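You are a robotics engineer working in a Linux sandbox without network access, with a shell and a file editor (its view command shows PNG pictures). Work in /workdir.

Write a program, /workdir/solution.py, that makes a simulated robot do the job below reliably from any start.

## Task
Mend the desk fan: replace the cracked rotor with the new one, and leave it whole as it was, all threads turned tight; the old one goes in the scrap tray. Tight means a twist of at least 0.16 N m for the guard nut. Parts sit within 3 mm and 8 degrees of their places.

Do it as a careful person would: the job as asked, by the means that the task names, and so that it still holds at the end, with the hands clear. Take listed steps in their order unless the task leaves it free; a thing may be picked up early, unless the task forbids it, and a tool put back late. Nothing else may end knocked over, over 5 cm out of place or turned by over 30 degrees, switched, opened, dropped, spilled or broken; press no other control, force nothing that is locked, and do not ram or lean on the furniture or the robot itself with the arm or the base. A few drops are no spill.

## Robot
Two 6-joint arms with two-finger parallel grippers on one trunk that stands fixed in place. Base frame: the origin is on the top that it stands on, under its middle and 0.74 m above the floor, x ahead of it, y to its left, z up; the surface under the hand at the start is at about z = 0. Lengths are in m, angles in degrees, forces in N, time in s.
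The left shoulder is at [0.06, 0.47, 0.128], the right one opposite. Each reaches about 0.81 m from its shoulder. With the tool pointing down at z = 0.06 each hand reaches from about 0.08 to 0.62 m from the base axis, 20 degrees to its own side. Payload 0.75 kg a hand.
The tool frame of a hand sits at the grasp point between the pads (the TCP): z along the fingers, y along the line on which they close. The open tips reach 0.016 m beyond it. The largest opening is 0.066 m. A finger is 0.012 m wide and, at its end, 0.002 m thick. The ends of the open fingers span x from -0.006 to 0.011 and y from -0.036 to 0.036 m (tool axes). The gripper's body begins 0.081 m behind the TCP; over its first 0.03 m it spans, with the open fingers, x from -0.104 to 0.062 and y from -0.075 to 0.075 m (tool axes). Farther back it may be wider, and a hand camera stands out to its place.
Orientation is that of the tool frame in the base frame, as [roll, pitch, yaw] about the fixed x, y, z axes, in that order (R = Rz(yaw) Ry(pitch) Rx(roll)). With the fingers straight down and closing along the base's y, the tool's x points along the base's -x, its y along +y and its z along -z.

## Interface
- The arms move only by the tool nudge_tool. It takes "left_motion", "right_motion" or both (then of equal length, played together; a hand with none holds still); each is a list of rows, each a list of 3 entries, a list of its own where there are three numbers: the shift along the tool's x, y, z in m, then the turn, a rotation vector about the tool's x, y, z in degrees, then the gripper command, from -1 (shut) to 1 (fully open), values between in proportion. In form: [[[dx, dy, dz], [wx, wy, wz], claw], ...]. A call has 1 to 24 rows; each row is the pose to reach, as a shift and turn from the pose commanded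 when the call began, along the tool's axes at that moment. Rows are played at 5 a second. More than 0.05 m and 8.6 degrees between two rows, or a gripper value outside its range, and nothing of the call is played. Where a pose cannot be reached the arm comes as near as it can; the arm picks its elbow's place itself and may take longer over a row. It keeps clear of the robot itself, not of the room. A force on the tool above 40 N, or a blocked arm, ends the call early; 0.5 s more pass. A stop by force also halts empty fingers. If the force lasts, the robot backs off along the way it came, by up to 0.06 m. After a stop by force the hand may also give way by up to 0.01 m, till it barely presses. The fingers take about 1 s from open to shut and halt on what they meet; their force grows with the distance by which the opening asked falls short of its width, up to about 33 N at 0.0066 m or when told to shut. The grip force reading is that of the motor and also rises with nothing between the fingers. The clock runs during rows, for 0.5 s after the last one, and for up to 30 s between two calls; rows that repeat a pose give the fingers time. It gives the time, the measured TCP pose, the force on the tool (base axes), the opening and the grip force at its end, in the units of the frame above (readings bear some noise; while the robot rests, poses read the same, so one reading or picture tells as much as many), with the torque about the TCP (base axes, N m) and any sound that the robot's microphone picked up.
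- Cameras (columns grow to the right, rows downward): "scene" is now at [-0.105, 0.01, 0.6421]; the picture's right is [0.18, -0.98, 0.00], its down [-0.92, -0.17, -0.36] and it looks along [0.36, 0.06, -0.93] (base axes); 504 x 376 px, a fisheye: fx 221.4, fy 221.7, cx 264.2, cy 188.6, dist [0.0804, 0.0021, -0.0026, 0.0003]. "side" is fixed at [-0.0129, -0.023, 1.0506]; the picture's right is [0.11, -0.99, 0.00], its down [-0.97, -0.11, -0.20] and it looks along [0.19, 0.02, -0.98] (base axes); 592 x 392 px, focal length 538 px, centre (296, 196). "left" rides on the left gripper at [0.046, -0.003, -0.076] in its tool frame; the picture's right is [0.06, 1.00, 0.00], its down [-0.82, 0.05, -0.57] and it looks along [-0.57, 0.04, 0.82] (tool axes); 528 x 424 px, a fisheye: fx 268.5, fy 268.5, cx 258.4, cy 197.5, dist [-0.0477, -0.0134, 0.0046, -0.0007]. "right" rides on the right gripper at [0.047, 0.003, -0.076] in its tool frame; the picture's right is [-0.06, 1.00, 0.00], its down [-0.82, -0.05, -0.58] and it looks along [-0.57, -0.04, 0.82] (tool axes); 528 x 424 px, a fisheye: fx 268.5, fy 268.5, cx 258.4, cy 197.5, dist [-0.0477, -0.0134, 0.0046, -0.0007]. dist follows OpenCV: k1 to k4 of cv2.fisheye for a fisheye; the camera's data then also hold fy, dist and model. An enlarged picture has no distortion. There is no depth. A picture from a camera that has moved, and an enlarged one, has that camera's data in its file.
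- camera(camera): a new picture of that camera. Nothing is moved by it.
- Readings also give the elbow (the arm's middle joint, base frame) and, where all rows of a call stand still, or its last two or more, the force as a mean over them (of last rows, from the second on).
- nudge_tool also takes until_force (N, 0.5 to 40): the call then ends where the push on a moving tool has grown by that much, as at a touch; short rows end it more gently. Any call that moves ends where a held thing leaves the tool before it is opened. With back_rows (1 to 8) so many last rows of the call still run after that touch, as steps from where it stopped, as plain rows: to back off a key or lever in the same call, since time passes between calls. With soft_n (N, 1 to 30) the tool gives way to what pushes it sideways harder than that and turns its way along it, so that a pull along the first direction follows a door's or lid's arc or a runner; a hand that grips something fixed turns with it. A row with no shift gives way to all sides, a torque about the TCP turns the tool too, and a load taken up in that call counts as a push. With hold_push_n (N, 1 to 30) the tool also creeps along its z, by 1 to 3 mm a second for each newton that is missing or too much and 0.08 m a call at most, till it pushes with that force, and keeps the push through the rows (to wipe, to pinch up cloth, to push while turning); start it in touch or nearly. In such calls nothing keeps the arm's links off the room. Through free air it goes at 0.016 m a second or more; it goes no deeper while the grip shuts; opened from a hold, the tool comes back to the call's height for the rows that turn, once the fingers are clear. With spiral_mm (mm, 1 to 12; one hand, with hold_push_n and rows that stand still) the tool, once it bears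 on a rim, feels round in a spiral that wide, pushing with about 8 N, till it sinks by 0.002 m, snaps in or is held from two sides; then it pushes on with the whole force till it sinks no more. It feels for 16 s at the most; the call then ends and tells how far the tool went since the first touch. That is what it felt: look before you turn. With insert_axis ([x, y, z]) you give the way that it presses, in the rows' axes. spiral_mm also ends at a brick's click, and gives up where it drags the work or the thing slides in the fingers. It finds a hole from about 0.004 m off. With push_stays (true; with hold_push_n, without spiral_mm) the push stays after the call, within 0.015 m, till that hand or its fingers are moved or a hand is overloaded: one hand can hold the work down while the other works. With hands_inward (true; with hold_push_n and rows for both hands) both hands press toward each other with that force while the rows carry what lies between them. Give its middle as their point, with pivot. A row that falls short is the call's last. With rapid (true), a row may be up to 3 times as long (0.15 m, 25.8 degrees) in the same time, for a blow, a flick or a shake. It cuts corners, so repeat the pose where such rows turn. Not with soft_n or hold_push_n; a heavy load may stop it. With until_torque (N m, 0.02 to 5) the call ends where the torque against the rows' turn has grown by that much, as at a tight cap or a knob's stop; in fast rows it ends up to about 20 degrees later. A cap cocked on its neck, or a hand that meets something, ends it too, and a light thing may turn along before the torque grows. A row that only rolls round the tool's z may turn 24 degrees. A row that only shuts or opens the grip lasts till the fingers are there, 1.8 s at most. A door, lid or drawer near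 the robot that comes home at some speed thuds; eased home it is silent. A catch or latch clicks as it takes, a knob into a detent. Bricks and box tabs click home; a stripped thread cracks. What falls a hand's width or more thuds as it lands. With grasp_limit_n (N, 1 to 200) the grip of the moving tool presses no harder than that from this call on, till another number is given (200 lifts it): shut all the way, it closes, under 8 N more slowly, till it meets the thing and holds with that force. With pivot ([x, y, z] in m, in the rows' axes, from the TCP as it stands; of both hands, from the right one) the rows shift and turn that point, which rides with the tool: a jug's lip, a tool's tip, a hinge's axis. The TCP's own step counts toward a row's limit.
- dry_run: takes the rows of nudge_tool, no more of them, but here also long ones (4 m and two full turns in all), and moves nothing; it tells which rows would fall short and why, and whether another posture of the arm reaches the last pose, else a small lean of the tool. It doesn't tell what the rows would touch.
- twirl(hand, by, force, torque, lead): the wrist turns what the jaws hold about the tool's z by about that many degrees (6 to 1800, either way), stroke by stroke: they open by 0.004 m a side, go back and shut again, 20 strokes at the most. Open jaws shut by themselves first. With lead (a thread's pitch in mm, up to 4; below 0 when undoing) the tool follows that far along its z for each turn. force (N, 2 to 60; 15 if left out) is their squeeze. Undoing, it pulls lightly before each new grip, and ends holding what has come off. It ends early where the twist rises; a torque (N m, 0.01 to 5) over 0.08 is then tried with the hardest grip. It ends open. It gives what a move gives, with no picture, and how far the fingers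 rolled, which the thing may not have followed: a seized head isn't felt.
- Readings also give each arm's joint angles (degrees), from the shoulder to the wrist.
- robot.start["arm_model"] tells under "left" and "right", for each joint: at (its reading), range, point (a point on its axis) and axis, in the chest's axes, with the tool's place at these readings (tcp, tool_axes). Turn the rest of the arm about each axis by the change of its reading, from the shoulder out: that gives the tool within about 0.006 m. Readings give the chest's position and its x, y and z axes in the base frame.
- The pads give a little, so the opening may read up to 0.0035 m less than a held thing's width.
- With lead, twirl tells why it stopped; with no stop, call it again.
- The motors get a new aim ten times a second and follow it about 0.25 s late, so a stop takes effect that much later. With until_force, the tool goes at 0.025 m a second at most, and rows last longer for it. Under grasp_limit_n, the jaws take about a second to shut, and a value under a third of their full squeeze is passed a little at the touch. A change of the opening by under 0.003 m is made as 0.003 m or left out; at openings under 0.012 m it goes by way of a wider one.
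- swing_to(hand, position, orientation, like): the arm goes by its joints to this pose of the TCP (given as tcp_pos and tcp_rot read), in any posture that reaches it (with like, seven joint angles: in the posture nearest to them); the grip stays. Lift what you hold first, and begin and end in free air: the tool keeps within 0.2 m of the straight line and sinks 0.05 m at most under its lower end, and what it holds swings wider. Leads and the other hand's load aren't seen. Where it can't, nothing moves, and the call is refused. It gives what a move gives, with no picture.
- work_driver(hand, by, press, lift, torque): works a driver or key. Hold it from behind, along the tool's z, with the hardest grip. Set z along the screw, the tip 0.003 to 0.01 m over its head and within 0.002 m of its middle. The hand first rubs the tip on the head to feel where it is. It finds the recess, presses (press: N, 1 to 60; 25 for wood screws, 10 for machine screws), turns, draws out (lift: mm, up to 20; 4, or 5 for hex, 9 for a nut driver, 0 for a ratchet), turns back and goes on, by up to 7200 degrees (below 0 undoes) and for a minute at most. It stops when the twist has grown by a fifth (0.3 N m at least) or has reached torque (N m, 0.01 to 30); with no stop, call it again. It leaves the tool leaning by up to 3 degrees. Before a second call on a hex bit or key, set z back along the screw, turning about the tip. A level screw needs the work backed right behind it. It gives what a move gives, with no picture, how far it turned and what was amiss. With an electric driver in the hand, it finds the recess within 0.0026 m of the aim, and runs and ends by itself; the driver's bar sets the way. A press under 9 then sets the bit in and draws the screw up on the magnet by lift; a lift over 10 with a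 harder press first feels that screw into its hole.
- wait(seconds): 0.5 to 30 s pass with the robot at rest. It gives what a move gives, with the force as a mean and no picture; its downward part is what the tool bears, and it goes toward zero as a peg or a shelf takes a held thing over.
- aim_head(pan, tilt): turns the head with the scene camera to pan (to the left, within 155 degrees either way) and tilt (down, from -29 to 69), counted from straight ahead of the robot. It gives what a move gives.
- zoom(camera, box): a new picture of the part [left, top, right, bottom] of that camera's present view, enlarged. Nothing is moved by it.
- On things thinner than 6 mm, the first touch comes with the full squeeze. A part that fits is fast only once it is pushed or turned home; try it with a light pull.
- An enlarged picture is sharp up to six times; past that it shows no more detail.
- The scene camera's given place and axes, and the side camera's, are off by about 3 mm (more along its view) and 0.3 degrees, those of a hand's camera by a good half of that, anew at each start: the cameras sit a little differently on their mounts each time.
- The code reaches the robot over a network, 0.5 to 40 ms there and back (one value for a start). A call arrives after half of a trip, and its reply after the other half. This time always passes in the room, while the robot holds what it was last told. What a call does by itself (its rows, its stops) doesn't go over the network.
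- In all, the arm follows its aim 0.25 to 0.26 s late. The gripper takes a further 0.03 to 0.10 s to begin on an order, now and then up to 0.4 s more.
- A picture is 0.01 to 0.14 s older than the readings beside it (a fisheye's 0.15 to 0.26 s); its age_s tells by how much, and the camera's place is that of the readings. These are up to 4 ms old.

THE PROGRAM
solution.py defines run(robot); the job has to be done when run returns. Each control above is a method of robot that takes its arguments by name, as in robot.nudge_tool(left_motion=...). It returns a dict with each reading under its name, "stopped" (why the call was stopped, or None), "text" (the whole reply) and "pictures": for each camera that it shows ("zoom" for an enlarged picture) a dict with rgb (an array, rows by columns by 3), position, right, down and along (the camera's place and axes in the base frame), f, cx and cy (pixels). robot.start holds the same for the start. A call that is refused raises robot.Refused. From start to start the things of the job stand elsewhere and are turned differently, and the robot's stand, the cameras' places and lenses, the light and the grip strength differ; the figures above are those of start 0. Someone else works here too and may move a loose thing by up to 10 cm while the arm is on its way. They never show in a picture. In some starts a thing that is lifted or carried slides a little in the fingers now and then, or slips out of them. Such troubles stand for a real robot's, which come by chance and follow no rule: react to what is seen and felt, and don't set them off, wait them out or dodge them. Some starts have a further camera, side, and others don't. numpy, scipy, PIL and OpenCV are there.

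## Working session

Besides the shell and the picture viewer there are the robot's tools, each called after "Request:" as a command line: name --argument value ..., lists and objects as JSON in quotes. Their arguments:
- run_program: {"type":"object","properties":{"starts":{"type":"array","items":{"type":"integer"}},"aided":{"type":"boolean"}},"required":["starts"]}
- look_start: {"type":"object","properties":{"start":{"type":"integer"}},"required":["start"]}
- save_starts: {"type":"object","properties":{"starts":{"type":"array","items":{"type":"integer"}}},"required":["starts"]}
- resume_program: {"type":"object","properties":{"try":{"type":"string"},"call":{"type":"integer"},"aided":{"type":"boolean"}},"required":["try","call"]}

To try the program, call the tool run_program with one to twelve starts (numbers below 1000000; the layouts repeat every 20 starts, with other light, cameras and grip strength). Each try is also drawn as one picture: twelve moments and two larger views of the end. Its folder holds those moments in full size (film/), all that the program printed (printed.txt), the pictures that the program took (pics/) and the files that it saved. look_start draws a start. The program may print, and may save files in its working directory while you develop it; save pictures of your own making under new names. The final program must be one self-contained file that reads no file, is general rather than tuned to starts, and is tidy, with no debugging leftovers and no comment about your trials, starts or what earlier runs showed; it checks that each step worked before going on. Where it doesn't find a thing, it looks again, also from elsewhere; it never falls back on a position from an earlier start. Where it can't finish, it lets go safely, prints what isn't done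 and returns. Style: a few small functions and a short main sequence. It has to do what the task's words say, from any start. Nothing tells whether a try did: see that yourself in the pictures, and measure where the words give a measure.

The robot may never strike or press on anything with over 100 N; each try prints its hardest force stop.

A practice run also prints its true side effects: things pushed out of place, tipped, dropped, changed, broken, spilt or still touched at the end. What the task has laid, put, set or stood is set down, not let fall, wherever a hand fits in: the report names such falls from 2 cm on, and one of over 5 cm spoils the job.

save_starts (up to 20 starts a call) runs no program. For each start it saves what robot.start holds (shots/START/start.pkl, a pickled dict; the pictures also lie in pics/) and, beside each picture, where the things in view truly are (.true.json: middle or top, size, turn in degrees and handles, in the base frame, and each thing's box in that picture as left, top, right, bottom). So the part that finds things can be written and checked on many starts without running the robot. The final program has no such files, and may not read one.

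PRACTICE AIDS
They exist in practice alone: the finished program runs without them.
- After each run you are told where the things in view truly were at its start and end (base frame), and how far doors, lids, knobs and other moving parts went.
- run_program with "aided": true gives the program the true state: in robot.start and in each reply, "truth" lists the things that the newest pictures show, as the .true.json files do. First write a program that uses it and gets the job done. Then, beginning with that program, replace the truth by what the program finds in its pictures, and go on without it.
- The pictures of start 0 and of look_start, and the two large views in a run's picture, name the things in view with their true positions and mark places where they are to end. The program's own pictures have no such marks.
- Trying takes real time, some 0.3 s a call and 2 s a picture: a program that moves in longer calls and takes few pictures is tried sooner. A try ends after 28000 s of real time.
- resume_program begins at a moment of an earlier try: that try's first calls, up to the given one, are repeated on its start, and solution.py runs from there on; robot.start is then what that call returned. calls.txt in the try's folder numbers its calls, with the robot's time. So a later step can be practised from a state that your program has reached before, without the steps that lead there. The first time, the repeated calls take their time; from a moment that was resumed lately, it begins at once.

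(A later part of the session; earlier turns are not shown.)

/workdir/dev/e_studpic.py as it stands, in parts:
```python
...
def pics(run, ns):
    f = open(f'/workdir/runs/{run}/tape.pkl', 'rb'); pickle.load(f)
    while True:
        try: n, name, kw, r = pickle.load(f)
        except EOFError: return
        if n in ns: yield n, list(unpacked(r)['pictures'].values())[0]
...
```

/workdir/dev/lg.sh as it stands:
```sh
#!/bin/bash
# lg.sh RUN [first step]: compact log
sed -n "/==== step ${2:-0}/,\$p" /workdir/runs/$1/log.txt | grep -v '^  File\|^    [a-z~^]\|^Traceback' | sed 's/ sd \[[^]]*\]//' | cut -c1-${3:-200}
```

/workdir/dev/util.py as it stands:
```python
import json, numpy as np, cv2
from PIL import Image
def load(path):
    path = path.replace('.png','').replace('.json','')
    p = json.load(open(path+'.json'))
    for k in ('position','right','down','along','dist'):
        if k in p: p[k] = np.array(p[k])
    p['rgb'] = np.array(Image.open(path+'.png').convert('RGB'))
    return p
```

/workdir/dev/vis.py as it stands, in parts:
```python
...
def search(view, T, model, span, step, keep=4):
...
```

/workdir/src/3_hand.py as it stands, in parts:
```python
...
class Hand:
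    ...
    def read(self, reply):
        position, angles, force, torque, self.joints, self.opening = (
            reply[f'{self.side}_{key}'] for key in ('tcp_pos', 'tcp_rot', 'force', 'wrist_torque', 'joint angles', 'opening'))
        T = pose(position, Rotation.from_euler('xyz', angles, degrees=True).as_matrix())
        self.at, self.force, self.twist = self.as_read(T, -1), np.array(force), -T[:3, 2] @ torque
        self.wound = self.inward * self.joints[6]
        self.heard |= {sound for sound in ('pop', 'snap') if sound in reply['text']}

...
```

```bash
cd /workdir && cat runs/052_start1/printed.txt | cut -c1-250; dev/lg.sh 052_start1 4 210 | head -130
```

```text
Trouble in fitting the guard: out of reach
Trouble in fitting the guard: out of reach
Trouble in fitting the guard: out of reach
Trouble in fitting the guard: out of reach
Trouble in fitting the guard: out of reach
Not done: fitting the guard, doing up the right nut, doing up the left nut, leaving the fan in its place
 332  499 ==== step 4 fitting the new rotor
 337  502   fit fan S q 0.98 n 202 d [-2.6 6.1 -2.8 0.0 -0.2 2.1] at [290.3 6.5 96.2] y-129 t0.2 TRUE [287.0 7.0 53.0] y-129.0 t0
 340  505   fit new rotor S q 0.05 n 118 d [29.3 2.4 -0.1 0.0 0.0 40.1] at [-180.7 -386.6 -0.1] y-50 t0.0 TRUE [252.0 -238.0 14.0] y-105.0 t0
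 341  505   fit new rotor S q 0.99 n 117 d [2.1 0.5 -3.0 0.4 0.1 -25.6] at [257.1 -238.5 -3.0] y-116 t0.4 TRUE [252.0 -238.0 14.0] y-105.0 t0
 344  514   fit fan r q 0.97 n 159 d [-6.2 -2.2 -3.0 -2.5 0.0 3.6] at [284.0 4.4 96.0] y-126 t2.5 TRUE [287.0 7.0 53.0] y-129.0 t0
 344  514   tilt right [0.4 -0.2 0.0]
 345  517   settle 1 [0.9 -0.2 0.8 0.0 0.0 0.1] bias [-0.3 1.0 3.2 0.3 -0.1 0.2]
 346  517   fit fan r q 0.99 n 150 d [0.3 0.5 1.0 0.1 0.1 -0.2] at [284.2 7.4 97.1] y-126 t0.1 TRUE [287.0 7.0 53.0] y-129.0 t0
 349  522   fit new rotor r q 1.00 n 117 d [-4.7 3.3 -1.4 0.0 0.3 3.0] at [252.4 -235.3 -1.4] y7 t0.3 TRUE [252.0 -238.0 14.0] y-105.0 t0
 349  522   tilt right [0.6 -0.1 0.0]
 351  527   settle 2 [1.1 0.0 -0.6 -0.0 0.0 -0.2] bias [0.6 0.9 0.9 0.2 -0.0 -0.0]
 352  527   fit new rotor r q 1.00 n 103 d [0.5 0.3 0.7 -0.1 -0.1 -0.2] at [253.3 -235.0 -0.7] y7 t0.1 TRUE [252.0 -238.0 14.0] y-105.0 t0
 353  529   settle 1 [-0.1 -0.2 -0.3 0.1 0.0 -0.0] bias [0.6 0.8 0.7 0.2 -0.0 -0.1]
 357  533   fit new rotor r q 1.00 n 85 d [-0.0 -0.1 0.3 0.0 -0.1 -0.2] at [259.2 -229.3 22.5] y7 t4.3 TRUE [257.0 -233.0 36.0] y-105.0 t4
 357  533   tilt right [0.4 -0.2 0.0]
 359  537   fit new rotor r q 1.00 n 85 d [-0.0 0.0 -0.0 -0.0 0.0 0.0] at [287.2 3.9 120.6] y19 t0.7 TRUE [288.0 2.0 135.0] y-94.0 t1
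 361  541   settle 2 [1.0 -0.8 1.3 -0.0 -0.1 0.1] bias [0.1 1.1 3.4 0.4 -0.2 0.1]
 362  541   fit new rotor r q 1.00 n 86 d [-0.1 0.0 0.0 -0.0 -0.1 0.2] at [283.1 8.2 101.9] y20 t0.1 TRUE [284.0 6.0 116.0] y-94.0 t0
 362  541   fit fan r q 0.96 n 50 d [0.1 -0.0 0.3 -0.1 0.0 0.1] at [284.4 7.4 97.4] y-126 t0.2 TRUE [287.0 7.0 53.0] y-129.0 t0
 363  544   settle 1 [0.8 -0.2 0.0 0.0 0.0 -0.0] bias [0.6 1.0 3.4 0.4 -0.2 0.1]
 364  544   fit new rotor r q 1.00 n 86 d [0.0 -0.1 0.0 -0.1 0.1 -0.1] at [283.5 7.5 89.4] y19 t0.3 TRUE [284.0 5.0 103.0] y-94.0 t0
 364  544   fit fan r q 0.98 n 115 d [0.1 -0.0 -0.1 0.0 0.0 -0.1] at [284.4 7.4 97.3] y-126 t0.2 TRUE [287.0 7.0 53.0] y-129.0 t0
 365  546   settle 1 [0.1 -0.4 0.4 0.2 -0.0 0.0] bias [0.7 0.6 3.7 0.5 -0.2 0.1]
 366  547     sink [3.3] [284.6 9.0 116.2] [1.4 2.3 5.1]
 367  548     sink [6.9] [284.3 8.6 109.3] [ -4.2 -10.1   0.5]
 368  549     sink [0.7] [284.6 8.7 108.6] [-1.5 -1.9  3.5]
 369  550     sink [4.6] [284.9 8.7 104.0] [1.2 4.1 5.7]
 370  551     sink [5.0] [284.7 8.6 99.0] [4.  7.7 5.2]
 371  552     sink [0.9] [284.9 8.8 98.1] [ 6.8 10.8 14.7]
 372  553     sink [0.1] [285.0 8.8 98.0] [ 4.7 10.4 16.7]
 373  553   fit new rotor r q 0.99 n 86 d [0.0 0.2 0.0 0.5 -0.1 0.0] at [284.6 7.7 64.4] y19 t0.4 TRUE [285.0 5.0 79.0] y-94.0 t0
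 373  553   gap 1.1
 374  553   fit new rotor r q 0.99 n 86 d [0.0 0.0 0.0 -0.0 0.0 -0.0] at [284.6 7.7 64.4] y19 t0.4 TRUE [285.0 5.0 79.0] y-94.0 t0
 374  553   fit fan r q 0.98 n 111 d [0.1 -0.2 -0.3 0.0 0.0 -0.1] at [284.5 7.1 97.5] y-126 t0.2 TRUE [287.0 7.0 53.0] y-129.0 t0
 374  553   misfit [0.4 0.4 0.9] [ 4.7 10.4 16.7]
 375  553     true [('k fan', [0.287, 0.007, 0.053], -129.0, 0), ('rotor', [0.285, 0.005, 0.079], -94.0, 0)]
 376  555   press 3 [-0.1 -0.4 2.6 0.4 -0.1 -0.2] [ 4.7  8.2 19. ]
 377  556   press 6 [-0.2 -0.4 2.6 0.3 -0.1 -0.2] [ -6.8 -12.8  13.6]
 378  557   press 9 [-0.1 -0.3 2.4 0.2 -0.1 -0.2] [-2.4 -5.8 20.5]
 379  558   !! nudge_tool ['heard: snap']
 379  558   press 12 [0.1 -0.5 1.4 0.1 -0.0 -0.2] [-3.1 -7.2 25.5]
 387  566     true [('k fan', [0.287, 0.007, 0.053], -129.0, 0), ('rotor', [0.285, 0.005, 0.078], -94.0, 0)]
 387  566 ==== step 5 fitting the guard
 393  574   fit fan S q 1.00 n 202 d [-0.4 -0.1 -2.4 0.0 -0.2 0.0] at [289.8 6.4 96.6] y-129 t0.2 TRUE [287.0 7.0 53.0] y-129.0 t0
 396  577   fit guard S q 0.95 n 246 d [0.2 -3.7 -0.7 0.3 0.1 16.3] at [429.2 -335.7 3.3] y-74 t0.3 TRUE [428.0 -335.0 9.0] y-74.0 t0
 400  585   fit fan l q 0.99 n 178 d [-5.1 0.4 0.0 0.4 -0.2 2.1] at [284.7 6.8 99.0] y-127 t0.5 TRUE [287.0 7.0 53.0] y-129.0 t0
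 400  585   tilt left [-2.9 -0.9 0.0]
 402  590   settle 2 [0.4 1.4 0.7 -0.0 -0.0 0.1] bias [-0.1 0.4 3.4 -0.3 -0.2 -0.0]
 403  590   fit fan l q 0.98 n 171 d [-0.3 0.1 0.3 0.0 -0.1 0.2] at [284.1 6.3 99.3] y-127 t0.1 TRUE [287.0 7.0 53.0] y-129.0 t0
 405  596   !! nudge_tool ['left hand out of reach, approached as far as the arm can: row 17 (row 17: the arm is stretched; short by 0.005 m and 9.0 degrees)']
 405  596 TROUBLE fitting the guard out of reach
 419  612   fit fan S q 0.97 n 202 d [-0.1 0.0 -2.3 0.0 -0.2 -0.0] at [289.8 6.4 96.7] y-129 t0.2 TRUE [287.0 7.0 53.0] y-129.0 t0
 422  615   fit guard S q 0.95 n 246 d [3.3 -3.7 -0.8 0.3 0.1 16.3] at [429.3 -335.7 3.2] y-74 t0.3 TRUE [428.0 -335.0 9.0] y-74.0 t0
 426  623   fit fan l q 0.98 n 178 d [-5.3 -0.5 0.0 -0.1 0.0 2.0] at [284.5 5.9 99.0] y-127 t0.1 TRUE [287.0 7.0 53.0] y-129.0 t0
 426  623   tilt left [-2.9 -1.0 0.0]
 428  629   settle 2 [1.6 -0.3 0.9 -0.1 0.1 -0.3] bias [0.1 -1.5 4.0 -0.4 -0.2 -0.2]
 429  629   fit fan l q 0.97 n 173 d [-0.2 -0.0 0.2 0.1 -0.2 0.3] at [284.3 6.0 99.2] y-127 t0.2 TRUE [287.0 7.0 53.0] y-129.0 t0
 431  634   !! nudge_tool ['left hand out of reach, approached as far as the arm can: row 17 (row 17: the arm is stretched; short by 0.005 m and 9.0 degrees)']
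 431  634 TROUBLE fitting the guard out of reach
 445  651   fit fan S q 0.98 n 202 d [0.0 0.0 -2.4 0.0 -0.2 0.0] at [289.8 6.4 96.6] y-129 t0.2 TRUE [287.0 7.0 53.0] y-129.0 t0
 448  654   fit guard S q 0.93 n 246 d [0.3 -3.7 -0.9 0.3 0.1 16.3] at [429.3 -335.7 3.1] y-74 t0.3 TRUE [428.0 -335.0 9.0] y-74.0 t0
 452  662   fit fan l q 0.98 n 180 d [-5.3 -0.4 0.0 0.1 -0.2 2.0] at [284.5 6.1 99.0] y-127 t0.2 TRUE [287.0 7.0 53.0] y-129.0 t0
 452  662   tilt left [-2.7 -0.9 0.0]
 453  665   settle 1 [0.0 0.9 -0.9 -0.2 -0.0 0.1] bias [0.2 -0.9 3.4 -0.5 -0.2 -0.1]
 454  665   fit fan l q 0.97 n 172 d [-0.2 0.0 0.0 -0.0 0.0 0.2] at [284.0 5.9 99.1] y-127 t0.0 TRUE [287.0 7.0 53.0] y-129.0 t0
 456  670   !! nudge_tool ['left hand out of reach, approached as far as the arm can: row 17 (row 17: the arm is stretched; short by 0.006 m and 9.0 degrees)']
 456  670 TROUBLE fitting the guard out of reach
 470  687   fit fan S q 0.98 n 202 d [-0.1 -0.0 -2.1 0.1 -0.1 -0.0] at [289.7 6.4 96.9] y-129 t0.2 TRUE [287.0 7.0 53.0] y-129.0 t0
 473  690   fit guard S q 0.92 n 246 d [0.2 -3.7 -0.8 0.3 0.1 16.3] at [429.2 -335.7 3.2] y-74 t0.3 TRUE [428.0 -335.0 9.0] y-74.0 t0
 477  698   fit fan l q 0.98 n 179 d [-5.0 -0.7 0.2 -0.1 0.2 2.0] at [284.6 5.7 99.2] y-127 t0.2 TRUE [287.0 7.0 53.0] y-129.0 t0
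 477  698   tilt left [-2.9 -1.0 0.0]
 478  701   settle 1 [-0.2 0.4 0.0 0.1 -0.0 0.2] bias [0.0 -0.7 3.4 -0.5 -0.2 0.0]
 479  701   fit fan l q 0.98 n 171 d [-0.7 -0.1 0.1 0.0 -0.1 0.3] at [284.2 5.8 99.3] y-127 t0.1 TRUE [287.0 7.0 53.0] y-129.0 t0
 481  706   !! nudge_tool ['left hand out of reach, approached as far as the arm can: row 17 (row 17: the arm is stretched; short by 0.006 m and 9.0 degrees)']
 481  706 TROUBLE fitting the guard out of reach
 494  723   fit fan S q 1.00 n 202 d [-0.0 0.0 -2.1 0.0 -0.1 -0.0] at [289.7 6.4 96.9] y-129 t0.1 TRUE [287.0 7.0 53.0] y-129.0 t0
 497  726   fit guard S q 0.93 n 246 d [0.2 -3.7 -0.8 0.3 0.1 16.3] at [429.2 -335.7 3.2] y-74 t0.3 TRUE [428.0 -335.0 9.0] y-74.0 t0
 501  734   fit fan l q 0.98 n 177 d [-5.0 -0.6 -0.1 0.1 -0.1 2.1] at [284.7 5.9 98.9] y-127 t0.1 TRUE [287.0 7.0 53.0] y-129.0 t0
 501  734   tilt left [-2.8 -1.0 0.0]
 502  737   settle 1 [0.0 -1.4 -0.1 0.2 0.1 -0.1] bias [0.1 -1.7 3.3 -0.3 -0.2 -0.0]
 503  737   fit fan l q 0.97 n 173 d [-0.4 0.2 0.2 0.1 -0.0 0.3] at [284.2 6.0 99.1] y-127 t0.1 TRUE [287.0 7.0 53.0] y-129.0 t0
 505  742   !! nudge_tool ['left hand out of reach, approached as far as the arm can: row 17 (row 17: the arm is stretched; short by 0.006 m and 9.0 degrees)']
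 505  742 TROUBLE fitting the guard out of reach
```

```bash
cd /workdir && dev/lg.sh 052_start4 5 230 | head -120
```

```text
 393  575 ==== step 5 fitting the guard
 399  582   fit fan S q 1.00 n 201 d [0.6 0.2 -4.8 -0.2 0.0 0.1] at [351.5 -31.9 94.2] y-73 t0.2 TRUE [347.0 -37.0 53.0] y-73.0 t0
 402  585   fit guard S q 0.80 n 246 d [-5.9 4.5 0.7 0.2 0.6 -7.6] at [138.1 -123.5 4.7] y-21 t0.7 TRUE [136.0 -127.0 9.0] y-21.0 t0
 406  593   fit fan r q 0.94 n 182 d [-1.3 -4.3 -3.1 0.7 0.3 5.5] at [350.2 -36.2 95.9] y-68 t0.8 TRUE [347.0 -37.0 53.0] y-73.0 t0
 406  593   tilt right [-3.7 1.3 0.0]
 409  600   settle 3 [-0.9 0.3 1.2 0.2 -0.2 0.0] bias [-0.4 1.5 3.9 0.5 -0.3 -0.0]
 410  600   fit fan r q 0.95 n 172 d [0.0 -0.2 0.5 0.1 0.2 0.3] at [350.6 -37.4 96.4] y-67 t0.2 TRUE [347.0 -37.0 53.0] y-73.0 t0
 414  608   fit guard r q 0.88 n 186 d [5.4 -3.7 -2.4 0.4 0.6 7.5] at [143.5 -127.3 1.6] y-14 t0.7 TRUE [136.0 -127.0 9.0] y-21.0 t0
 414  608   tilt right [-3.0 1.1 0.0]
 416  613   settle 2 [-0.9 1.1 0.3 0.1 -0.1 -0.1] bias [-0.1 2.0 1.5 0.3 -0.1 -0.1]
 417  613   fit guard r q 0.94 n 161 d [-1.8 -1.1 -0.2 0.0 0.1 0.3] at [142.6 -128.9 1.5] y-13 t0.1 TRUE [136.0 -127.0 9.0] y-21.0 t0
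 419  617   settle 2 [0.8 -0.2 -1.0 -0.1 0.0 -0.2] bias [0.4 0.9 0.2 0.1 0.0 0.0]
 423  621   fit guard r q 0.93 n 125 d [-0.4 0.5 0.6 -0.1 0.1 0.2] at [145.0 -122.0 24.2] y-13 t3.4 TRUE [139.0 -121.0 31.0] y-21.0 t3
 423  621   tilt right [-3.7 1.3 0.0]
 426  628   fit guard r q 0.93 n 126 d [0.1 0.3 0.1 0.1 -0.2 0.0] at [351.9 -39.2 137.9] y-67 t0.8 TRUE [348.0 -38.0 145.0] y-73.0 t1
 428  632   settle 2 [-0.1 -0.1 1.2 0.2 -0.1 -0.0] bias [1.0 1.4 5.6 0.6 -0.4 -0.0]
 429  632   fit guard r q 0.94 n 126 d [0.0 -0.1 -0.0 -0.1 0.0 -0.1] at [350.7 -37.4 125.2] y-67 t0.3 TRUE [347.0 -37.0 132.0] y-74.0 t0
 429  632   fit fan r q 0.69 n 153 d [0.0 0.1 -0.0 0.0 0.0 0.1] at [350.7 -37.3 96.4] y-67 t0.3 TRUE [347.0 -37.0 53.0] y-73.0 t0
 430  635   settle 1 [-0.3 0.2 -1.0 -0.0 0.1 -0.1] bias [0.8 1.5 4.9 0.6 -0.3 -0.1]
 431  636     sink [3.9] [352.3 -35.8 128.8] [-0.6  0.1  4.4]
 432  637     sink [5.3] [352.0 -36.1 123.5] [-6.3 -8.9 -1.6]
 433  638     sink [4.3] [352.0 -36.7 119.2] [-11.8 -19.6  -4.6]
 434  638     sink [0.3] [352.3 -36.2 118.9] [0.5 0.9 5.4]
 435  640     sink [2.0] [352.5 -35.6 116.9] [ 7.6 11.3 15.1]
 436  640   fit guard r q 0.91 n 127 d [0.0 0.1 0.2 0.9 -0.5 0.1] at [351.1 -36.4 96.8] y-67 t0.4 TRUE [347.0 -35.0 104.0] y-73.0 t0
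 436  640   rel [0.4 0.8 0.4 0.1 0.1 0.3] [ 7.6 11.3 15.1]
 444  647   fit guard r q 0.92 n 170 d [0.3 1.3 0.3 0.0 0.0 -0.1] at [351.0 -36.0 96.7] y-67 t0.3 TRUE [347.0 -35.0 104.0] y-73.0 t0
 444  647   rel [-1.0 0.8 0.3 -0.0 0.0 -0.1]
 445  647     true [('k fan', [0.347, -0.037, 0.053], -73.0, 0), ('guard', [0.347, -0.035, 0.104], -73.0, 0)]
 445  647 ==== step 6 doing up the right nut
 451  655   fit fan S q 0.92 n 246 d [-1.4 1.1 -2.2 -0.0 0.3 0.2] at [350.1 -30.9 96.8] y-73 t0.3 TRUE [347.0 -37.0 53.0] y-73.0 t0
 454  658   fit nut S q 1.00 n 48 d [-0.6 7.9 1.6 -0.0 -0.0 -0.0] at [338.4 -360.1 1.6] y20 t0.0 TRUE [336.0 -366.0 8.0] y-119.0 t0
 457  662   fit nut r q 1.00 n 48 d [1.1 -8.0 -0.7 0.0 -0.0 -0.0] at [339.5 -368.2 -0.7] y-69 t0.0 TRUE [336.0 -366.0 8.0] y-119.0 t0
 459  666   settle 2 [0.7 -0.4 -1.2 -0.3 0.0 -0.0] bias [1.9 -0.0 1.5 0.1 -0.2 -0.1]
 460  666   fit nut r q 0.96 n 48 d [-2.0 -0.2 1.2 0.0 0.0 -0.0] at [337.5 -368.3 0.5] y-69 t0.0 TRUE [336.0 -366.0 8.0] y-119.0 t0
 462  671   settle 2 [0.3 -0.1 0.6 0.1 -0.1 0.1] bias [1.2 0.0 0.7 0.0 -0.1 0.1]
 466  675   fit nut r q 1.00 n 27 d [-0.2 0.0 -0.3 -0.0 -0.0 -0.0] at [346.5 -365.6 25.5] y-69 t4.8 TRUE [345.0 -364.0 33.0] y-119.0 t5
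 469  681   fit nut r q 0.63 n 27 d [-1.1 -0.2 3.5 0.0 -0.0 0.0] at [376.4 -117.3 166.8] y-73 t0.2 TRUE [374.0 -116.0 172.0] y-121.0 t0
 469  681   fit nut r q 0.93 n 27 d [-0.4 -0.0 1.4 0.0 -0.0 -0.0] at [374.9 -117.8 165.4] y-73 t12.1 TRUE [374.0 -116.0 172.0] y-121.0 t0
 469  681   fit fan r q 0.82 n 142 d [1.0 -5.9 -3.0 0.7 0.2 5.8] at [377.5 -122.8 96.0] y-67 t0.7 TRUE [347.0 -37.0 53.0] y-73.0 t0
 469  681   tilt right [-3.1 0.9 0.0]
 471  687   settle 2 [-1.0 1.3 1.8 0.2 -0.1 -0.1] bias [-0.7 2.0 4.6 0.4 -0.3 -0.0]
 472  687   fit nut r q 0.78 n 27 d [-0.5 -0.0 0.8 0.0 -0.0 0.0] at [378.3 -125.3 131.1] y-67 t0.3 TRUE [377.0 -124.0 137.0] y-115.0 t12
 472  687   fit fan r q 0.87 n 76 d [-1.1 -0.4 -0.8 -1.7 -0.3 0.4] at [376.8 -124.3 95.2] y-67 t1.7 TRUE [347.0 -37.0 53.0] y-73.0 t0
 476  696   settle 4 [1.4 -0.4 1.5 0.1 -0.3 0.0] bias [2.0 1.9 4.8 0.4 -0.5 -0.1]
 477  696   fit nut r q 0.93 n 27 d [0.5 -0.0 -0.9 0.0 -0.0 0.0] at [375.8 -123.7 113.8] y-67 t1.8 TRUE [374.0 -122.0 120.0] y-115.0 t12
 477  696   fit fan r q 0.76 n 51 d [-0.1 1.7 3.8 0.1 0.1 0.2] at [376.7 -122.6 99.0] y-66 t1.6 TRUE [347.0 -37.0 53.0] y-73.0 t0
 479  701   settle 1 [-0.8 -0.5 -0.8 0.1 0.3 -0.1] bias [1.4 1.5 4.2 0.5 -0.3 -0.2]
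 480  701   fit nut r q 0.89 n 27 d [0.8 0.5 1.2 -0.0 0.0 -0.0] at [378.4 -121.5 115.1] y123 t1.8 TRUE [372.0 -122.0 121.0] y75.0 t13
 480  701   fit fan r q 0.67 n 54 d [1.8 1.2 2.3 0.5 0.4 -0.0] at [378.4 -121.3 101.4] y-67 t1.1 TRUE [347.0 -37.0 53.0] y-73.0 t0
 484  710   settle 4 [-0.5 -0.5 0.4 0.0 0.0 0.3] bias [0.1 0.8 4.1 0.4 -0.2 -0.1]
 485  711     sink [2.7] [378.3 -121.4 127.9] [-0.2 -1.5  2.8]
 486  712     sink [2.0] [378.0 -121.2 125.9] [-3.9 -5.1  6.2]
 487  712     sink [0.0] [378.0 -121.1 125.9] [-3.6 -5.3  8. ]
 488  712   fit nut r q 0.93 n 27 d [-0.1 -0.0 -0.1 -0.0 0.0 -0.0] at [378.6 -120.8 107.1] y123 t1.6 TRUE [372.0 -121.0 113.0] y75.0 t14
 488  712   gap -0.2
 489  712   fit nut r q 0.93 n 27 d [0.1 0.0 0.1 -0.0 0.0 -0.0] at [378.7 -120.8 107.2] y123 t1.6 TRUE [372.0 -121.0 113.0] y75.0 t14
 489  712   fit fan r q 0.61 n 49 d [0.2 -0.9 0.1 0.3 0.2 0.5] at [378.6 -122.3 100.7] y-66 t0.9 TRUE [347.0 -37.0 53.0] y-73.0 t0
 489  712   misfit [1.1 -0.8 0.6] [-3.6 -5.3  8. ]
 490  712     true [('k fan', [0.347, -0.037, 0.053], -73.0, 0), ('d nut', [0.372, -0.121, 0.113], 75.0, 14)]
 495  726   !! nudge_tool ['heard: thud']
 498  730   fit nut r q 0.24 n 38 d [-3.7 3.1 0.6 0.0 -0.0 0.0] at [379.9 -122.5 103.1] y6 t0.0 TRUE [374.0 189.0 8.0] y-60.0 t0
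 498  730 TROUBLE doing up the right nut the nut is not where it was
 513  748   fit fan S q 0.73 n 282 d [1.0 -0.6 -2.7 -0.2 0.3 -2.0] at [351.1 -31.5 96.3] y-75 t0.4 TRUE [348.0 -37.0 53.0] y-75.0 t0
 516  756   fit fan r q 0.64 n 193 d [0.1 -6.7 -3.6 -0.2 -0.4 5.7] at [374.6 -125.1 95.4] y-69 t0.4 TRUE [348.0 -37.0 53.0] y-75.0 t0
 516  756   tilt right [-3.5 0.8 0.0]
 518  761   settle 2 [-0.3 -1.0 -0.3 -0.3 0.2 -0.1] bias [1.3 -0.3 4.1 0.3 -0.2 -0.1]
 519  761   fit fan r q 0.54 n 141 d [0.4 0.0 1.9 -0.2 0.2 0.6] at [374.4 -124.8 97.3] y-69 t0.2 TRUE [348.0 -37.0 53.0] y-75.0 t0
 520  763   settle 1 [0.1 1.1 -0.6 -0.2 -0.1 -0.0] bias [1.4 0.5 3.7 0.2 -0.2 -0.1]
 525  768   fit nut r q 0.22 n 41 d [2.7 3.1 -0.2 -0.0 0.0 -0.0] at [376.8 -122.7 101.7] y9 t0.0 TRUE [374.0 189.0 8.0] y-60.0 t0
 525  768 TROUBLE doing up the right nut the nut is not where it was
 540  787   fit fan S q 0.74 n 282 d [-0.2 -0.1 -2.5 -0.2 0.3 -0.0] at [350.9 -31.6 96.5] y-75 t0.3 TRUE [348.0 -37.0 53.0] y-75.0 t0
 543  794   fit fan r q 0.62 n 180 d [-0.2 -6.6 -3.5 0.0 0.0 5.7] at [374.0 -125.1 95.5] y-69 t0.0 TRUE [348.0 -37.0 53.0] y-75.0 t0
 543  794   tilt right [-3.5 0.8 0.0]
 544  798   settle 1 [-1.6 0.5 -1.9 0.1 0.1 -0.0] bias [0.3 0.8 2.3 0.3 -0.2 -0.1]
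 545  798   fit fan r q 0.50 n 131 d [-0.1 0.2 2.2 -0.2 0.1 0.6] at [373.9 -124.9 97.7] y-69 t0.2 TRUE [348.0 -37.0 53.0] y-75.0 t0
 546  800   settle 1 [-0.1 0.2 0.6 0.0 -0.1 0.2] bias [0.2 0.9 2.8 0.3 -0.2 0.0]
 551  805   fit nut r q 0.21 n 42 d [2.5 2.6 -0.2 -0.0 0.0 -0.0] at [376.7 -122.2 101.5] y9 t0.0 TRUE [374.0 189.0 8.0] y-60.0 t0
 551  805 TROUBLE doing up the right nut the nut is not where it was
 566  823   fit fan S q 0.74 n 282 d [0.7 0.2 -3.1 -0.1 0.3 0.0] at [351.6 -31.4 95.9] y-75 t0.3 TRUE [348.0 -37.0 53.0] y-75.0 t0
 569  831   fit fan r q 0.64 n 191 d [-1.2 -7.0 -4.1 -0.1 0.0 5.6] at [373.7 -125.3 94.9] y-69 t0.1 TRUE [348.0 -37.0 53.0] y-75.0 t0
 569  831   tilt right [-3.5 0.9 0.0]
 570  834   settle 1 [0.9 -0.0 0.9 0.0 -0.2 -0.2] bias [0.8 0.9 3.4 0.3 -0.3 -0.1]
 571  834   fit fan r q 0.54 n 142 d [0.4 0.4 2.1 0.0 0.2 0.8] at [374.2 -124.7 97.0] y-69 t0.2 TRUE [348.0 -37.0 53.0] y-75.0 t0
 572  837   settle 1 [0.6 -0.6 -1.0 -0.0 0.1 0.0] bias [1.2 0.5 2.7 0.3 -0.3 -0.1]
 577  842   fit nut r q 0.14 n 42 d [2.8 1.8 -0.3 0.0 0.0 -0.0] at [376.9 -122.2 102.0] y9 t0.0 TRUE [374.0 189.0 8.0] y-60.0 t0
 577  842 TROUBLE doing up the right nut the nut is not where it was
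 592  860   fit fan S q 0.73 n 282 d [-0.7 -0.2 -2.5 -0.2 0.3 -0.0] at [350.9 -31.6 96.5] y-75 t0.4 TRUE [348.0 -37.0 53.0] y-75.0 t0
 595  867   fit fan r q 0.64 n 192 d [-0.1 -6.4 -2.4 0.1 -0.0 5.7] at [374.1 -124.9 96.6] y-69 t0.1 TRUE [348.0 -37.0 53.0] y-75.0 t0
 595  867   tilt right [-3.5 0.8 0.0]
 596  870   settle 1 [-0.6 -1.2 -1.7 -0.0 0.2 0.1] bias [0.8 -0.3 1.6 0.3 -0.1 -0.0]
 597  870   fit fan r q 0.52 n 143 d [0.2 0.2 0.9 -0.2 0.0 0.6] at [374.2 -124.9 97.5] y-69 t0.2 TRUE [348.0 -37.0 53.0] y-75.0 t0
 598  873   settle 1 [-0.9 -0.2 0.7 0.1 -0.0 -0.1] bias [0.1 -0.5 2.1 0.3 -0.1 -0.1]
 603  878   fit nut r q 0.20 n 40 d [0.8 2.0 0.1 -0.0 0.0 -0.0] at [376.3 -123.0 101.5] y9 t0.0 TRUE [374.0 189.0 8.0] y-60.0 t0
 603  878 TROUBLE doing up the right nut the nut is not where it was
```

```bash
cd /workdir && ls runs/052_start4/fits | grep -n 'nut' | tr '\n' ' ' | cut -c1-900; cat dev/mont.py; cat dev/off.py; cat dev/replay.py; cat dev/e_studpic.py; grep -l 'left the tool\|thud' runs/*/log.txt
```

```text
4:0021_nut.jpg 5:0030_nut.jpg 6:0040_nut.jpg 7:0051_nut.jpg 8:0060_nut.jpg 9:0070_nut.jpg 10:0079_nut.jpg 12:0090_nut.jpg 13:0109_nut.jpg 17:0133_nut.jpg 18:0143_nut.jpg 19:0152_nut.jpg 20:0161_nut.jpg 21:0170_nut.jpg 22:0179_nut.jpg 23:0188_nut.jpg 25:0200_nut.jpg 26:0220_nut.jpg 74:0454_nut.jpg 75:0457_nut.jpg 76:0460_nut.jpg 77:0466_nut.jpg 79:0469_nut.jpg 81:0472_nut.jpg 83:0477_nut.jpg 85:0480_nut.jpg 86:0488_nut.jpg 88:0489_nut.jpg 89:0498_nut.jpg 93:0525_nut.jpg 97:0551_nut.jpg 101:0577_nut.jpg 105:0603_nut.jpg 
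import sys
from PIL import Image, ImageDraw
def mont(files, out, cols=3, scale=1.0):
    ims=[Image.open(f).convert('RGB') for f in files]
    ims=[i.resize((int(i.width*scale),int(i.height*scale)),Image.LANCZOS) for i in ims]
    w=max(i.width for i in ims); h=max(i.height for i in ims)
    W=Image.new('RGB',(w*min(cols,len(ims)),h*((len(ims)+cols-1)//cols)))
    for k,(i,f) in enumerate(zip(ims,files)):
        ImageDraw.Draw(i).text((3,3),'/'.join(f.split('/')[-3:]).replace('/pics',''),fill=(255,0,255))
        W.paste(i,(w*(k%cols),h*(k//cols)))
    W.save(out)
if __name__=='__main__':
    mont(sys.argv[4:],sys.argv[1],int(sys.argv[2]),float(sys.argv[3]))
import sys, pickle, glob, re, json, time, os; sys.path.insert(0,'/workdir/dev')
for f in sorted(glob.glob('/workdir/src/*.py')) + ['/workdir/dev/hooks.py']: exec(compile(open(f).read(), f, 'exec'))
from util import load; from draw import *
def start(i): return pickle.load(open(f'/workdir/shots/{i}/start.pkl','rb'))
def things(i): return json.load(open(glob.glob(f'/workdir/shots/{i}/pics/*scene.true.json')[0]))['things']
def tape(run):
    f = open(glob.glob(f'/workdir/runs/{run}/tape.pkl')[0], 'rb'); out = {0: ('start', {}, pickle.load(f))}
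    while True:
        try: n, name, kw, r = pickle.load(f)
        except EOFError: return out
        out[n] = name, kw, r
def pic(t, n): return list(unpacked(t[n][2])['pictures'].values())[0]
def true(t, n, name): return [x for x in t[n][2].get('truth', []) if x['name'] == name and 'centre' in x]
"""replay(run, step, stop): runs that try's own solution.py on its tape from a step on; gives the fit calls (n, view, part, guess, args, T, q, truth) that keep(n) wants."""
exec(open('/workdir/dev/off.py').read())
def replay(run, step=0, stop=99, keep=lambda n: True):
    ns = {'__name__': 'old', 'print': lambda *a, **k: None}; calls = []
    exec(compile(open(f'/workdir/runs/{run}/solution.py').read(), 'old', 'exec'), ns)
    file = open(f'/workdir/runs/{run}/tape.pkl', 'rb'); first = pickle.load(file)
    class Fake:
        live = False; time = 0; truth = []; aided = 'truth' in first
        class Refused(Exception): pass
        def __init__(s): s.start = unpacked(first); s.n = 0
        def __getattr__(s, name):
            def call(**kw):
                s.n += 1
                try:
                    while True:
                        n, nm, _, r = pickle.load(file)
                        if n == s.n: break
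                except EOFError: raise SystemExit
                if nm != name: raise SystemExit
                r = unpacked(r)
                if r['pictures']: s.truth = r.get('truth') or []
                return r
            return call
    ns['TAPE'] = f = Fake(); ns['QUIET'] = True; ns['log_fit'] = lambda *a: None; ns['STOP_AT'] = stop
    if step: ns['RESUME'] = run, step
    old = ns['fit']
    def fit(view, part, guess, *a, **k):
        T, q = old(view, part, guess, *a, **k)
        if keep(f.n): calls.append((f.n, view, part, guess, a, T, q, f.truth))
        return T, q
    ns['fit'] = fit
    try: ns['_run'](f)
    except (SystemExit, ns['Trouble']): pass
    return calls
exec(open('/workdir/dev/off.py').read())
def pics(run, ns):
    f = open(f'/workdir/runs/{run}/tape.pkl', 'rb'); pickle.load(f)
    while True:
        try: n, name, kw, r = pickle.load(f)
        except EOFError: return
        if n in ns: yield n, list(unpacked(r)['pictures'].values())[0]
if __name__ == '__main__':
    rows = []
    for run in ('051_start1', '051_start0', '051_start6', '051_start17', '051_start10', '051_start2'):
        L = open(f'/workdir/runs/{run}/log.txt').read().split('==== step 6')[1].split('\n'); ns = []
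        for a, b, c in zip(L, L[1:], L[2:]):
            if 'fit nut' in a and 'fit fan' in b and a.split()[0] == b.split()[0]: ns.append((int(a.split()[0]), float(a.split('at [')[1].split(']')[0].split()[2])))
        ns = [n for n, z in ns if z > 123][:5]
        row = [cv2.resize(p['rgb'][60:180, 195:315], None, fx=3, fy=3, interpolation=cv2.INTER_CUBIC) for n, p in pics(run, ns)]
        rows.append(np.hstack((row + [row[0] * 0] * 5)[:5]))
    cv2.imwrite('/workdir/tmp_m.png', np.vstack(rows[:4])[..., ::-1])
runs/041_start10/log.txt
runs/048_start16/log.txt
runs/051_start1/log.txt
runs/052_start4/log.txt
```

```bash
cd /workdir && cat > dev/v1.py <<'E'
exec(open('/workdir/dev/e_studpic.py').read().split("if __name__")[0])
ims=[cv2.resize(p['rgb'][90:260, 170:340], None, fx=3, fy=3, interpolation=cv2.INTER_CUBIC) for n,p in pics('052_start4',[460,466,469,472,477,480])]
cv2.imwrite('/workdir/tmp_m.png', np.vstack([np.hstack(ims[:3]),np.hstack(ims[3:])])[...,::-1])
E
timeout 200 python3 dev/v1.py; grep -B3 -A3 'left the tool\|thud' runs/041_start10/log.txt runs/048_start16/log.txt runs/051_start1/log.txt | cut -c1-250
```

```text
runs/041_start10/log.txt- 133  216   behind [9.7 12.7] [ 6.3 10.6 -2.1]
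runs/041_start10/log.txt- 134  216     true [('k fan', [0.421, -0.017, 0.053], -172.0, 0), ('d nut', [0.327, -0.027, 0.124], -16.0, 1)]
runs/041_start10/log.txt- 136  219 TROUBLE taking the right nut off the nut is still on its thread
runs/041_start10/log.txt: 142  226   !! nudge_tool ['heard: thud']
runs/041_start10/log.txt: 144  228   !! nudge_tool ['heard: thud, thud']
runs/041_start10/log.txt- 155  245   fit fan S q 0.10 n 318 d [29.2 -34.8 1.2 0.3 -0.2 0.3] sd [3.0 0.5 3.3 0.7 0.6 0.6] at [358.6 33.6 100.2] y-86 t0.3 
runs/041_start10/log.txt- 156  245   fit fan S q 0.69 n 313 d [-12.9 -9.7 -2.3 -0.1 0.4 -82.4] sd [0.7 0.1 0.8 0.1 0.1 0.1] at [422.1 -17.7 96.7] y-172 t0.4 
runs/041_start10/log.txt- 158  250   free ahead 0.360
--
runs/048_start16/log.txt- 155  260   stroke -332 3 j7 -166.7 twist -0.04 [324.1 111.5 119.3] 0.0254 [-8.5 10.6  0.3]
runs/048_start16/log.txt- 159  267   fit nut l q 0.98 n 43 d [1.7 1.2 3.4 -0.0 0.0 -0.0] sd [0.2 0.2 0.5 0.1 0.1 0.1] at [325.8 112.7 100.2] y-39 t0.0 TRUE [322.0 113.0 108.0] y-29.0 t0
runs/048_start16/log.txt- 160  269   settle 1 [-0.6 0.4 -0.3 -0.0 0.1 0.2] bias [0.3 -1.2 1.6 -0.3 -0.1 -0.0]
runs/048_start16/log.txt: 162  273   !! nudge_tool ['stopped in row 8 (left hand): the held thing left the tool; the commanded pose is now the measured one']
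runs/048_start16/log.txt: 162  273 TROUBLE taking the left nut off stopped in row 8 (left hand): the held thing left the tool; the commanded pose is now the measured one
runs/048_start16/log.txt- 174  286   fit fan S q 0.91 n 284 d [13.4 -12.4 3.8 0.4 -0.2 5.7] sd [0.5 0.1 0.7 0.1 0.1 0.2] at [370.9 21.9 102.8] y-63 t0.4 TRUE [371.0 17.0 53.0] y-63.0 t0
runs/048_start16/log.txt- 176  289   free ahead 0.315
runs/048_start16/log.txt- 176  289   spot [162.0 106.0 0.0] margin 0.010
--
runs/048_start16/log.txt- 183  303   settle 1 [0.3 0.8 -0.1 0.1 0.1 0.0] bias [0.2 -0.8 2.0 -0.2 -0.1 -0.1]
runs/048_start16/log.txt- 187  308   fit nut l q 0.95 n 42 d [4.1 0.3 1.0 -0.0 0.0 -0.0] sd [0.3 0.2 0.5 0.1 0.1 0.1] at [334.2 96.2 100.5] y-41 t0.0 TRUE [331.0 98.0 108.0] y25.0 t0
runs/048_start16/log.txt- 189  313   settle 2 [0.5 -0.6 0.5 -0.1 -0.0 -0.1] bias [2.0 -1.7 3.8 -0.5 -0.3 0.1]
runs/048_start16/log.txt: 191  317   !! nudge_tool ['stopped in row 10 (left hand): the held thing left the tool; the commanded pose is now the measured one']
runs/048_start16/log.txt: 191  317 TROUBLE taking the left nut off stopped in row 10 (left hand): the held thing left the tool; the commanded pose is now the measured one
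runs/048_start16/log.txt- 203  331   fit fan S q 0.89 n 284 d [2.5 -3.5 3.3 0.4 -0.1 0.1] sd [0.5 0.1 0.6 0.1 0.1 0.1] at [373.4 18.4 102.3] y-63 t0.4 TRUE [373.0 14.0 53.0] y-63.0 t0
runs/048_start16/log.txt- 205  333   free ahead 0.315
runs/048_start16/log.txt- 205  333   spot [162.0 100.0 0.0] margin 0.010
--
runs/048_start16/log.txt- 221  365   stroke -332 3 j7 -165.9 twist -0.03 [334.7 93.6 121.7] 0.0258 [-4.8  6.5  1.5]
runs/048_start16/log.txt- 225  372   fit nut l q 0.98 n 45 d [1.6 -0.9 2.8 -0.0 0.0 -0.0] sd [0.2 0.2 0.5 0.1 0.1 0.1] at [336.5 93.2 102.0] y-40 t0.0 TRUE [333.0 94.0 109.0] y143.0 t0
runs/048_start16/log.txt- 226  374   settle 1 [-0.1 0.4 0.1 0.1 -0.0 0.0] bias [1.9 -0.5 3.1 -0.3 -0.2 0.2]
runs/048_start16/log.txt: 228  378   !! nudge_tool ['stopped in row 10 (left hand): the held thing left the tool; the commanded pose is now the measured one']
runs/048_start16/log.txt: 228  378 TROUBLE taking the left nut off stopped in row 10 (left hand): the held thing left the tool; the commanded pose is now the measured one
runs/048_start16/log.txt- 240  392   fit fan S q 0.85 n 283 d [9.1 -15.3 3.1 0.4 -0.2 0.3] sd [0.6 0.1 0.7 0.1 0.1 0.2] at [382.4 3.2 102.1] y-63 t0.5 TRUE [382.0 -2.0 53.0] y-63.0 t0
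runs/048_start16/log.txt- 242  394   free ahead 0.324
runs/048_start16/log.txt- 242  394   spot [171.0 85.0 0.0] margin 0.011
--
runs/051_start1/log.txt- 645  977   free ahead 0.501
runs/051_start1/log.txt- 645  977   spot [69.0 175.0 0.0] margin 0.005
runs/051_start1/log.txt- 645  977   spot [468.0 385.0 0.0] margin 0.010
runs/051_start1/log.txt: 646  981   !! nudge_tool ['heard: thud', 'stopped in row 12 (left hand): the held thing left the tool; the commanded pose is now the measured one']
runs/051_start1/log.txt: 646  981 TROUBLE clearing away stopped in row 12 (left hand): the held thing left the tool; the commanded pose is now the measured one
runs/051_start1/log.txt- 659  993   fit fan S q 0.92 n 281 d [-1.7 19.8 -0.2 0.0 0.2 -1.9] sd [0.4 0.1 0.6 0.1 0.2 0.1] at [283.6 20.9 98.8] y-129 t0.2 TRUE [283.0 21.0 53.0] y-129.0 t0
runs/051_start1/log.txt- 662  996   fit nut S q 0.00 n 48 d [0.0 0.0 0.0 0.0 0.0 0.0] sd [12.0 12.0 4.0 0.1 0.1 0.1] at [468.0 385.0 0.0] y-102 t0.0 TRUE [438.0 275.0 13.0] y-26.0 t90
runs/051_start1/log.txt- 663  996   fit nut S q 0.65 n 48 d [-0.1 0.1 -0.4 0.0 -0.0 0.0] sd [3.0 1.6 3.6 0.1 0.1 0.1] at [446.9 280.1 -0.4] y-90 t0.0 TRUE [438.0 275.0 13.0] y-26.0 t90
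```

View /workdir/tmp_m.png

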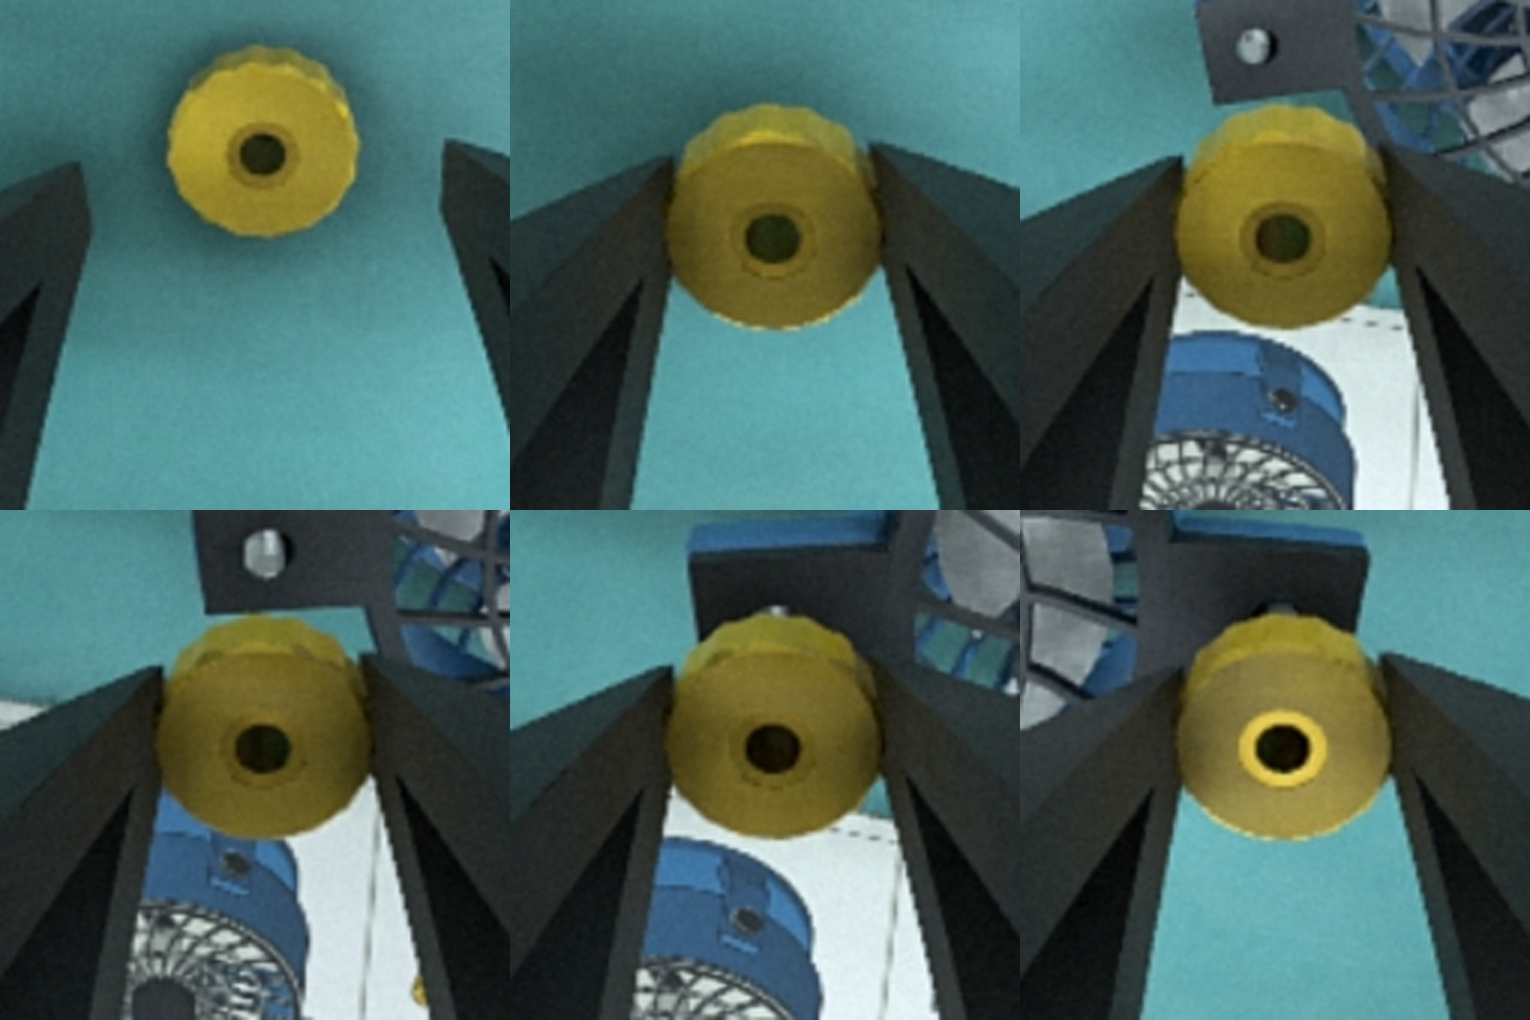

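```bash
cd /workdir && for r in runs/05[012]_* runs/04[5-9]_*; do echo -n "$(basename $r): "; grep -h 'fit nut [lr] .* n [23][0-9] ' $r/log.txt | python3 -c "
import sys,re
o=[]
for l in sys.stdin:
    m=re.search(r'^\s*(\d+).*q (\S+) n \d+ d \[(\S+) (\S+) (\S+) .* t(\S+) TRUE .* t(\d+)',l)
    if m:
        d=[float(m[i]) for i in (3,4,5)]
        if max(map(abs,d))>1.9 or abs(float(m[6])-float(m[7]))>3 or float(m[2])<.75: o.append('%s q%s d%s t%s/%s'%(m[1],m[2],d,m[6],m[7]))
print('; '.join(o))"; done
```

```text
050_start10: 
050_start14: 111 q1.00 d[0.3, -0.3, -2.0] t0.1/2; 221 q1.00 d[0.6, 2.3, -0.1] t0.1/1
050_start15: 115 q1.00 d[-2.0, -1.4, 1.1] t0.3/1; 217 q1.00 d[0.5, 1.9, 2.0] t0.4/1
050_start16: 665 q0.93 d[-0.7, 1.1, -1.2] t0.6/6; 669 q1.00 d[0.1, -0.1, 0.2] t0.1/6; 677 q0.96 d[-0.0, 0.1, -0.1] t0.6/5
050_start17: 477 q0.96 d[-1.4, -1.1, -1.2] t0.5/6; 480 q0.96 d[-0.1, -0.1, -0.1] t0.2/6; 485 q0.96 d[-0.0, 0.0, 0.0] t0.6/5
050_start5: 224 q1.00 d[0.0, 3.2, 2.2] t0.4/1
051_start0: 531 q1.00 d[0.2, -0.0, -3.0] t0.8/2; 633 q1.00 d[0.2, 0.1, -0.6] t0.8/4
051_start1: 196 q1.00 d[-2.0, 0.5, 1.0] t0.5/1
051_start10: 
051_start17: 
051_start2: 111 q1.00 d[-1.1, -0.7, 7.4] t0.4/1; 132 q1.00 d[0.2, 0.1, -4.7] t0.1/1; 243 q1.00 d[-0.2, 1.2, 2.0] t0.1/0; 663 q1.00 d[-0.2, 0.2, -2.1] t0.9/2
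051_start6: 91 q1.00 d[-1.3, -0.7, -2.1] t0.5/2; 227 q1.00 d[-0.1, 2.3, -1.4] t0.2/1
052_start1: 
052_start19: 
052_start3: 
052_start4: 469 q0.63 d[-1.1, -0.2, 3.5] t0.2/0; 469 q0.93 d[-0.4, -0.0, 1.4] t12.1/0; 472 q0.78 d[-0.5, -0.0, 0.8] t0.3/12; 477 q0.93 d[0.5, -0.0, -0.9] t1.8/12; 480 q0.89 d[0.8, 0.5, 1.2] t1.8/13; 488 q0.93 d[-0.1, -0.0, -0.1] t1.6/14; 489 q0.93 d[0.1, 0.0, 0.1] t1.6/14; 498 q0.24 d[-3.7, 3.1, 0.6] t0.0/0
052_start7: 90 q1.00 d[-2.1, -0.0, 3.0] t0.1/0
052_start8: 89 q1.00 d[0.2, -1.0, -2.9] t0.2/2; 472 q1.00 d[-0.3, -0.2, -2.9] t0.8/1; 485 q0.90 d[0.1, 0.4, -0.8] t0.5/5; 486 q0.90 d[-0.1, -0.0, 0.0] t0.5/5
045_start10: 176 q0.97 d[-3.1, -0.2, -0.1] t0.2/1; 862 q0.96 d[-0.2, -0.2, 0.4] t11.7/7; 875 q0.96 d[-0.0, 0.1, 0.2] t0.2/4
045_start11: 544 q0.69 d[-0.1, 0.0, 0.3] t1.1/1
045_start12: 173 q1.00 d[0.9, 2.2, 0.0] t0.2/1; 549 q1.00 d[0.3, 0.2, -0.4] t0.7/6; 554 q0.96 d[-0.1, -0.1, -0.2] t0.5/7; 561 q0.96 d[0.1, 0.0, 0.1] t0.7/6; 655 q1.00 d[-0.1, -0.0, -2.4] t0.5/1
045_start13: 440 q1.00 d[-0.1, -0.1, 0.3] t0.6/4
045_start14: 74 q1.00 d[0.4, -0.2, -2.5] t0.4/2; 436 q1.00 d[-0.0, 0.0, -4.9] t0.1/2; 451 q1.00 d[-0.1, -0.7, -1.4] t0.3/7; 556 q0.52 d[0.1, -0.1, 0.5] t0.3/1; 556 q0.52 d[-0.1, 0.4, -1.2] t11.8/1; 556 q0.54 d[0.5, -0.8, 0.9] t12.2/1; 556 q0.31 d[0.2, -0.1, -0.9] t23.8/1; 556 q0.54 d[0.7, -0.8, 0.2] t24.2/1; 562 q1.00 d[-0.2, 0.4, 0.4] t0.4/8; 565 q1.00 d[0.1, 0.1, 0.1] t0.4/7; 568 q1.00 d[-0.0, 0.2, -0.0] t0.5/5
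045_start3: 521 q0.62 d[0.0, -0.2, 0.5] t0.4/1; 521 q0.60 d[0.1, -0.9, 2.8] t12.2/1; 521 q0.70 d[0.2, -1.1, 0.8] t11.8/1
045_start4: 77 q1.00 d[-2.0, -1.2, -0.2] t0.3/1
045_start9: 
046_start10: 184 q0.56 d[2.9, 0.4, 2.1] t0.0/0; 221 q0.54 d[4.1, 1.1, 0.1] t0.0/0
047_start10: 
048_start10: 186 q1.00 d[-2.2, -0.1, -0.6] t0.2/1
048_start15: 203 q1.00 d[-0.0, -0.6, 2.3] t0.2/1
048_start16: 105 q1.00 d[-0.4, -2.4, -0.8] t0.5/0; 297 q1.00 d[0.2, 0.3, -2.9] t0.2/1
048_start17: 
048_start18: 460 q1.00 d[0.0, 0.1, 0.6] t0.9/4
048_start5: 180 q1.00 d[-0.5, 2.3, -1.3] t0.5/1
049_start10: 
049_start16: 
049_start5: 
```

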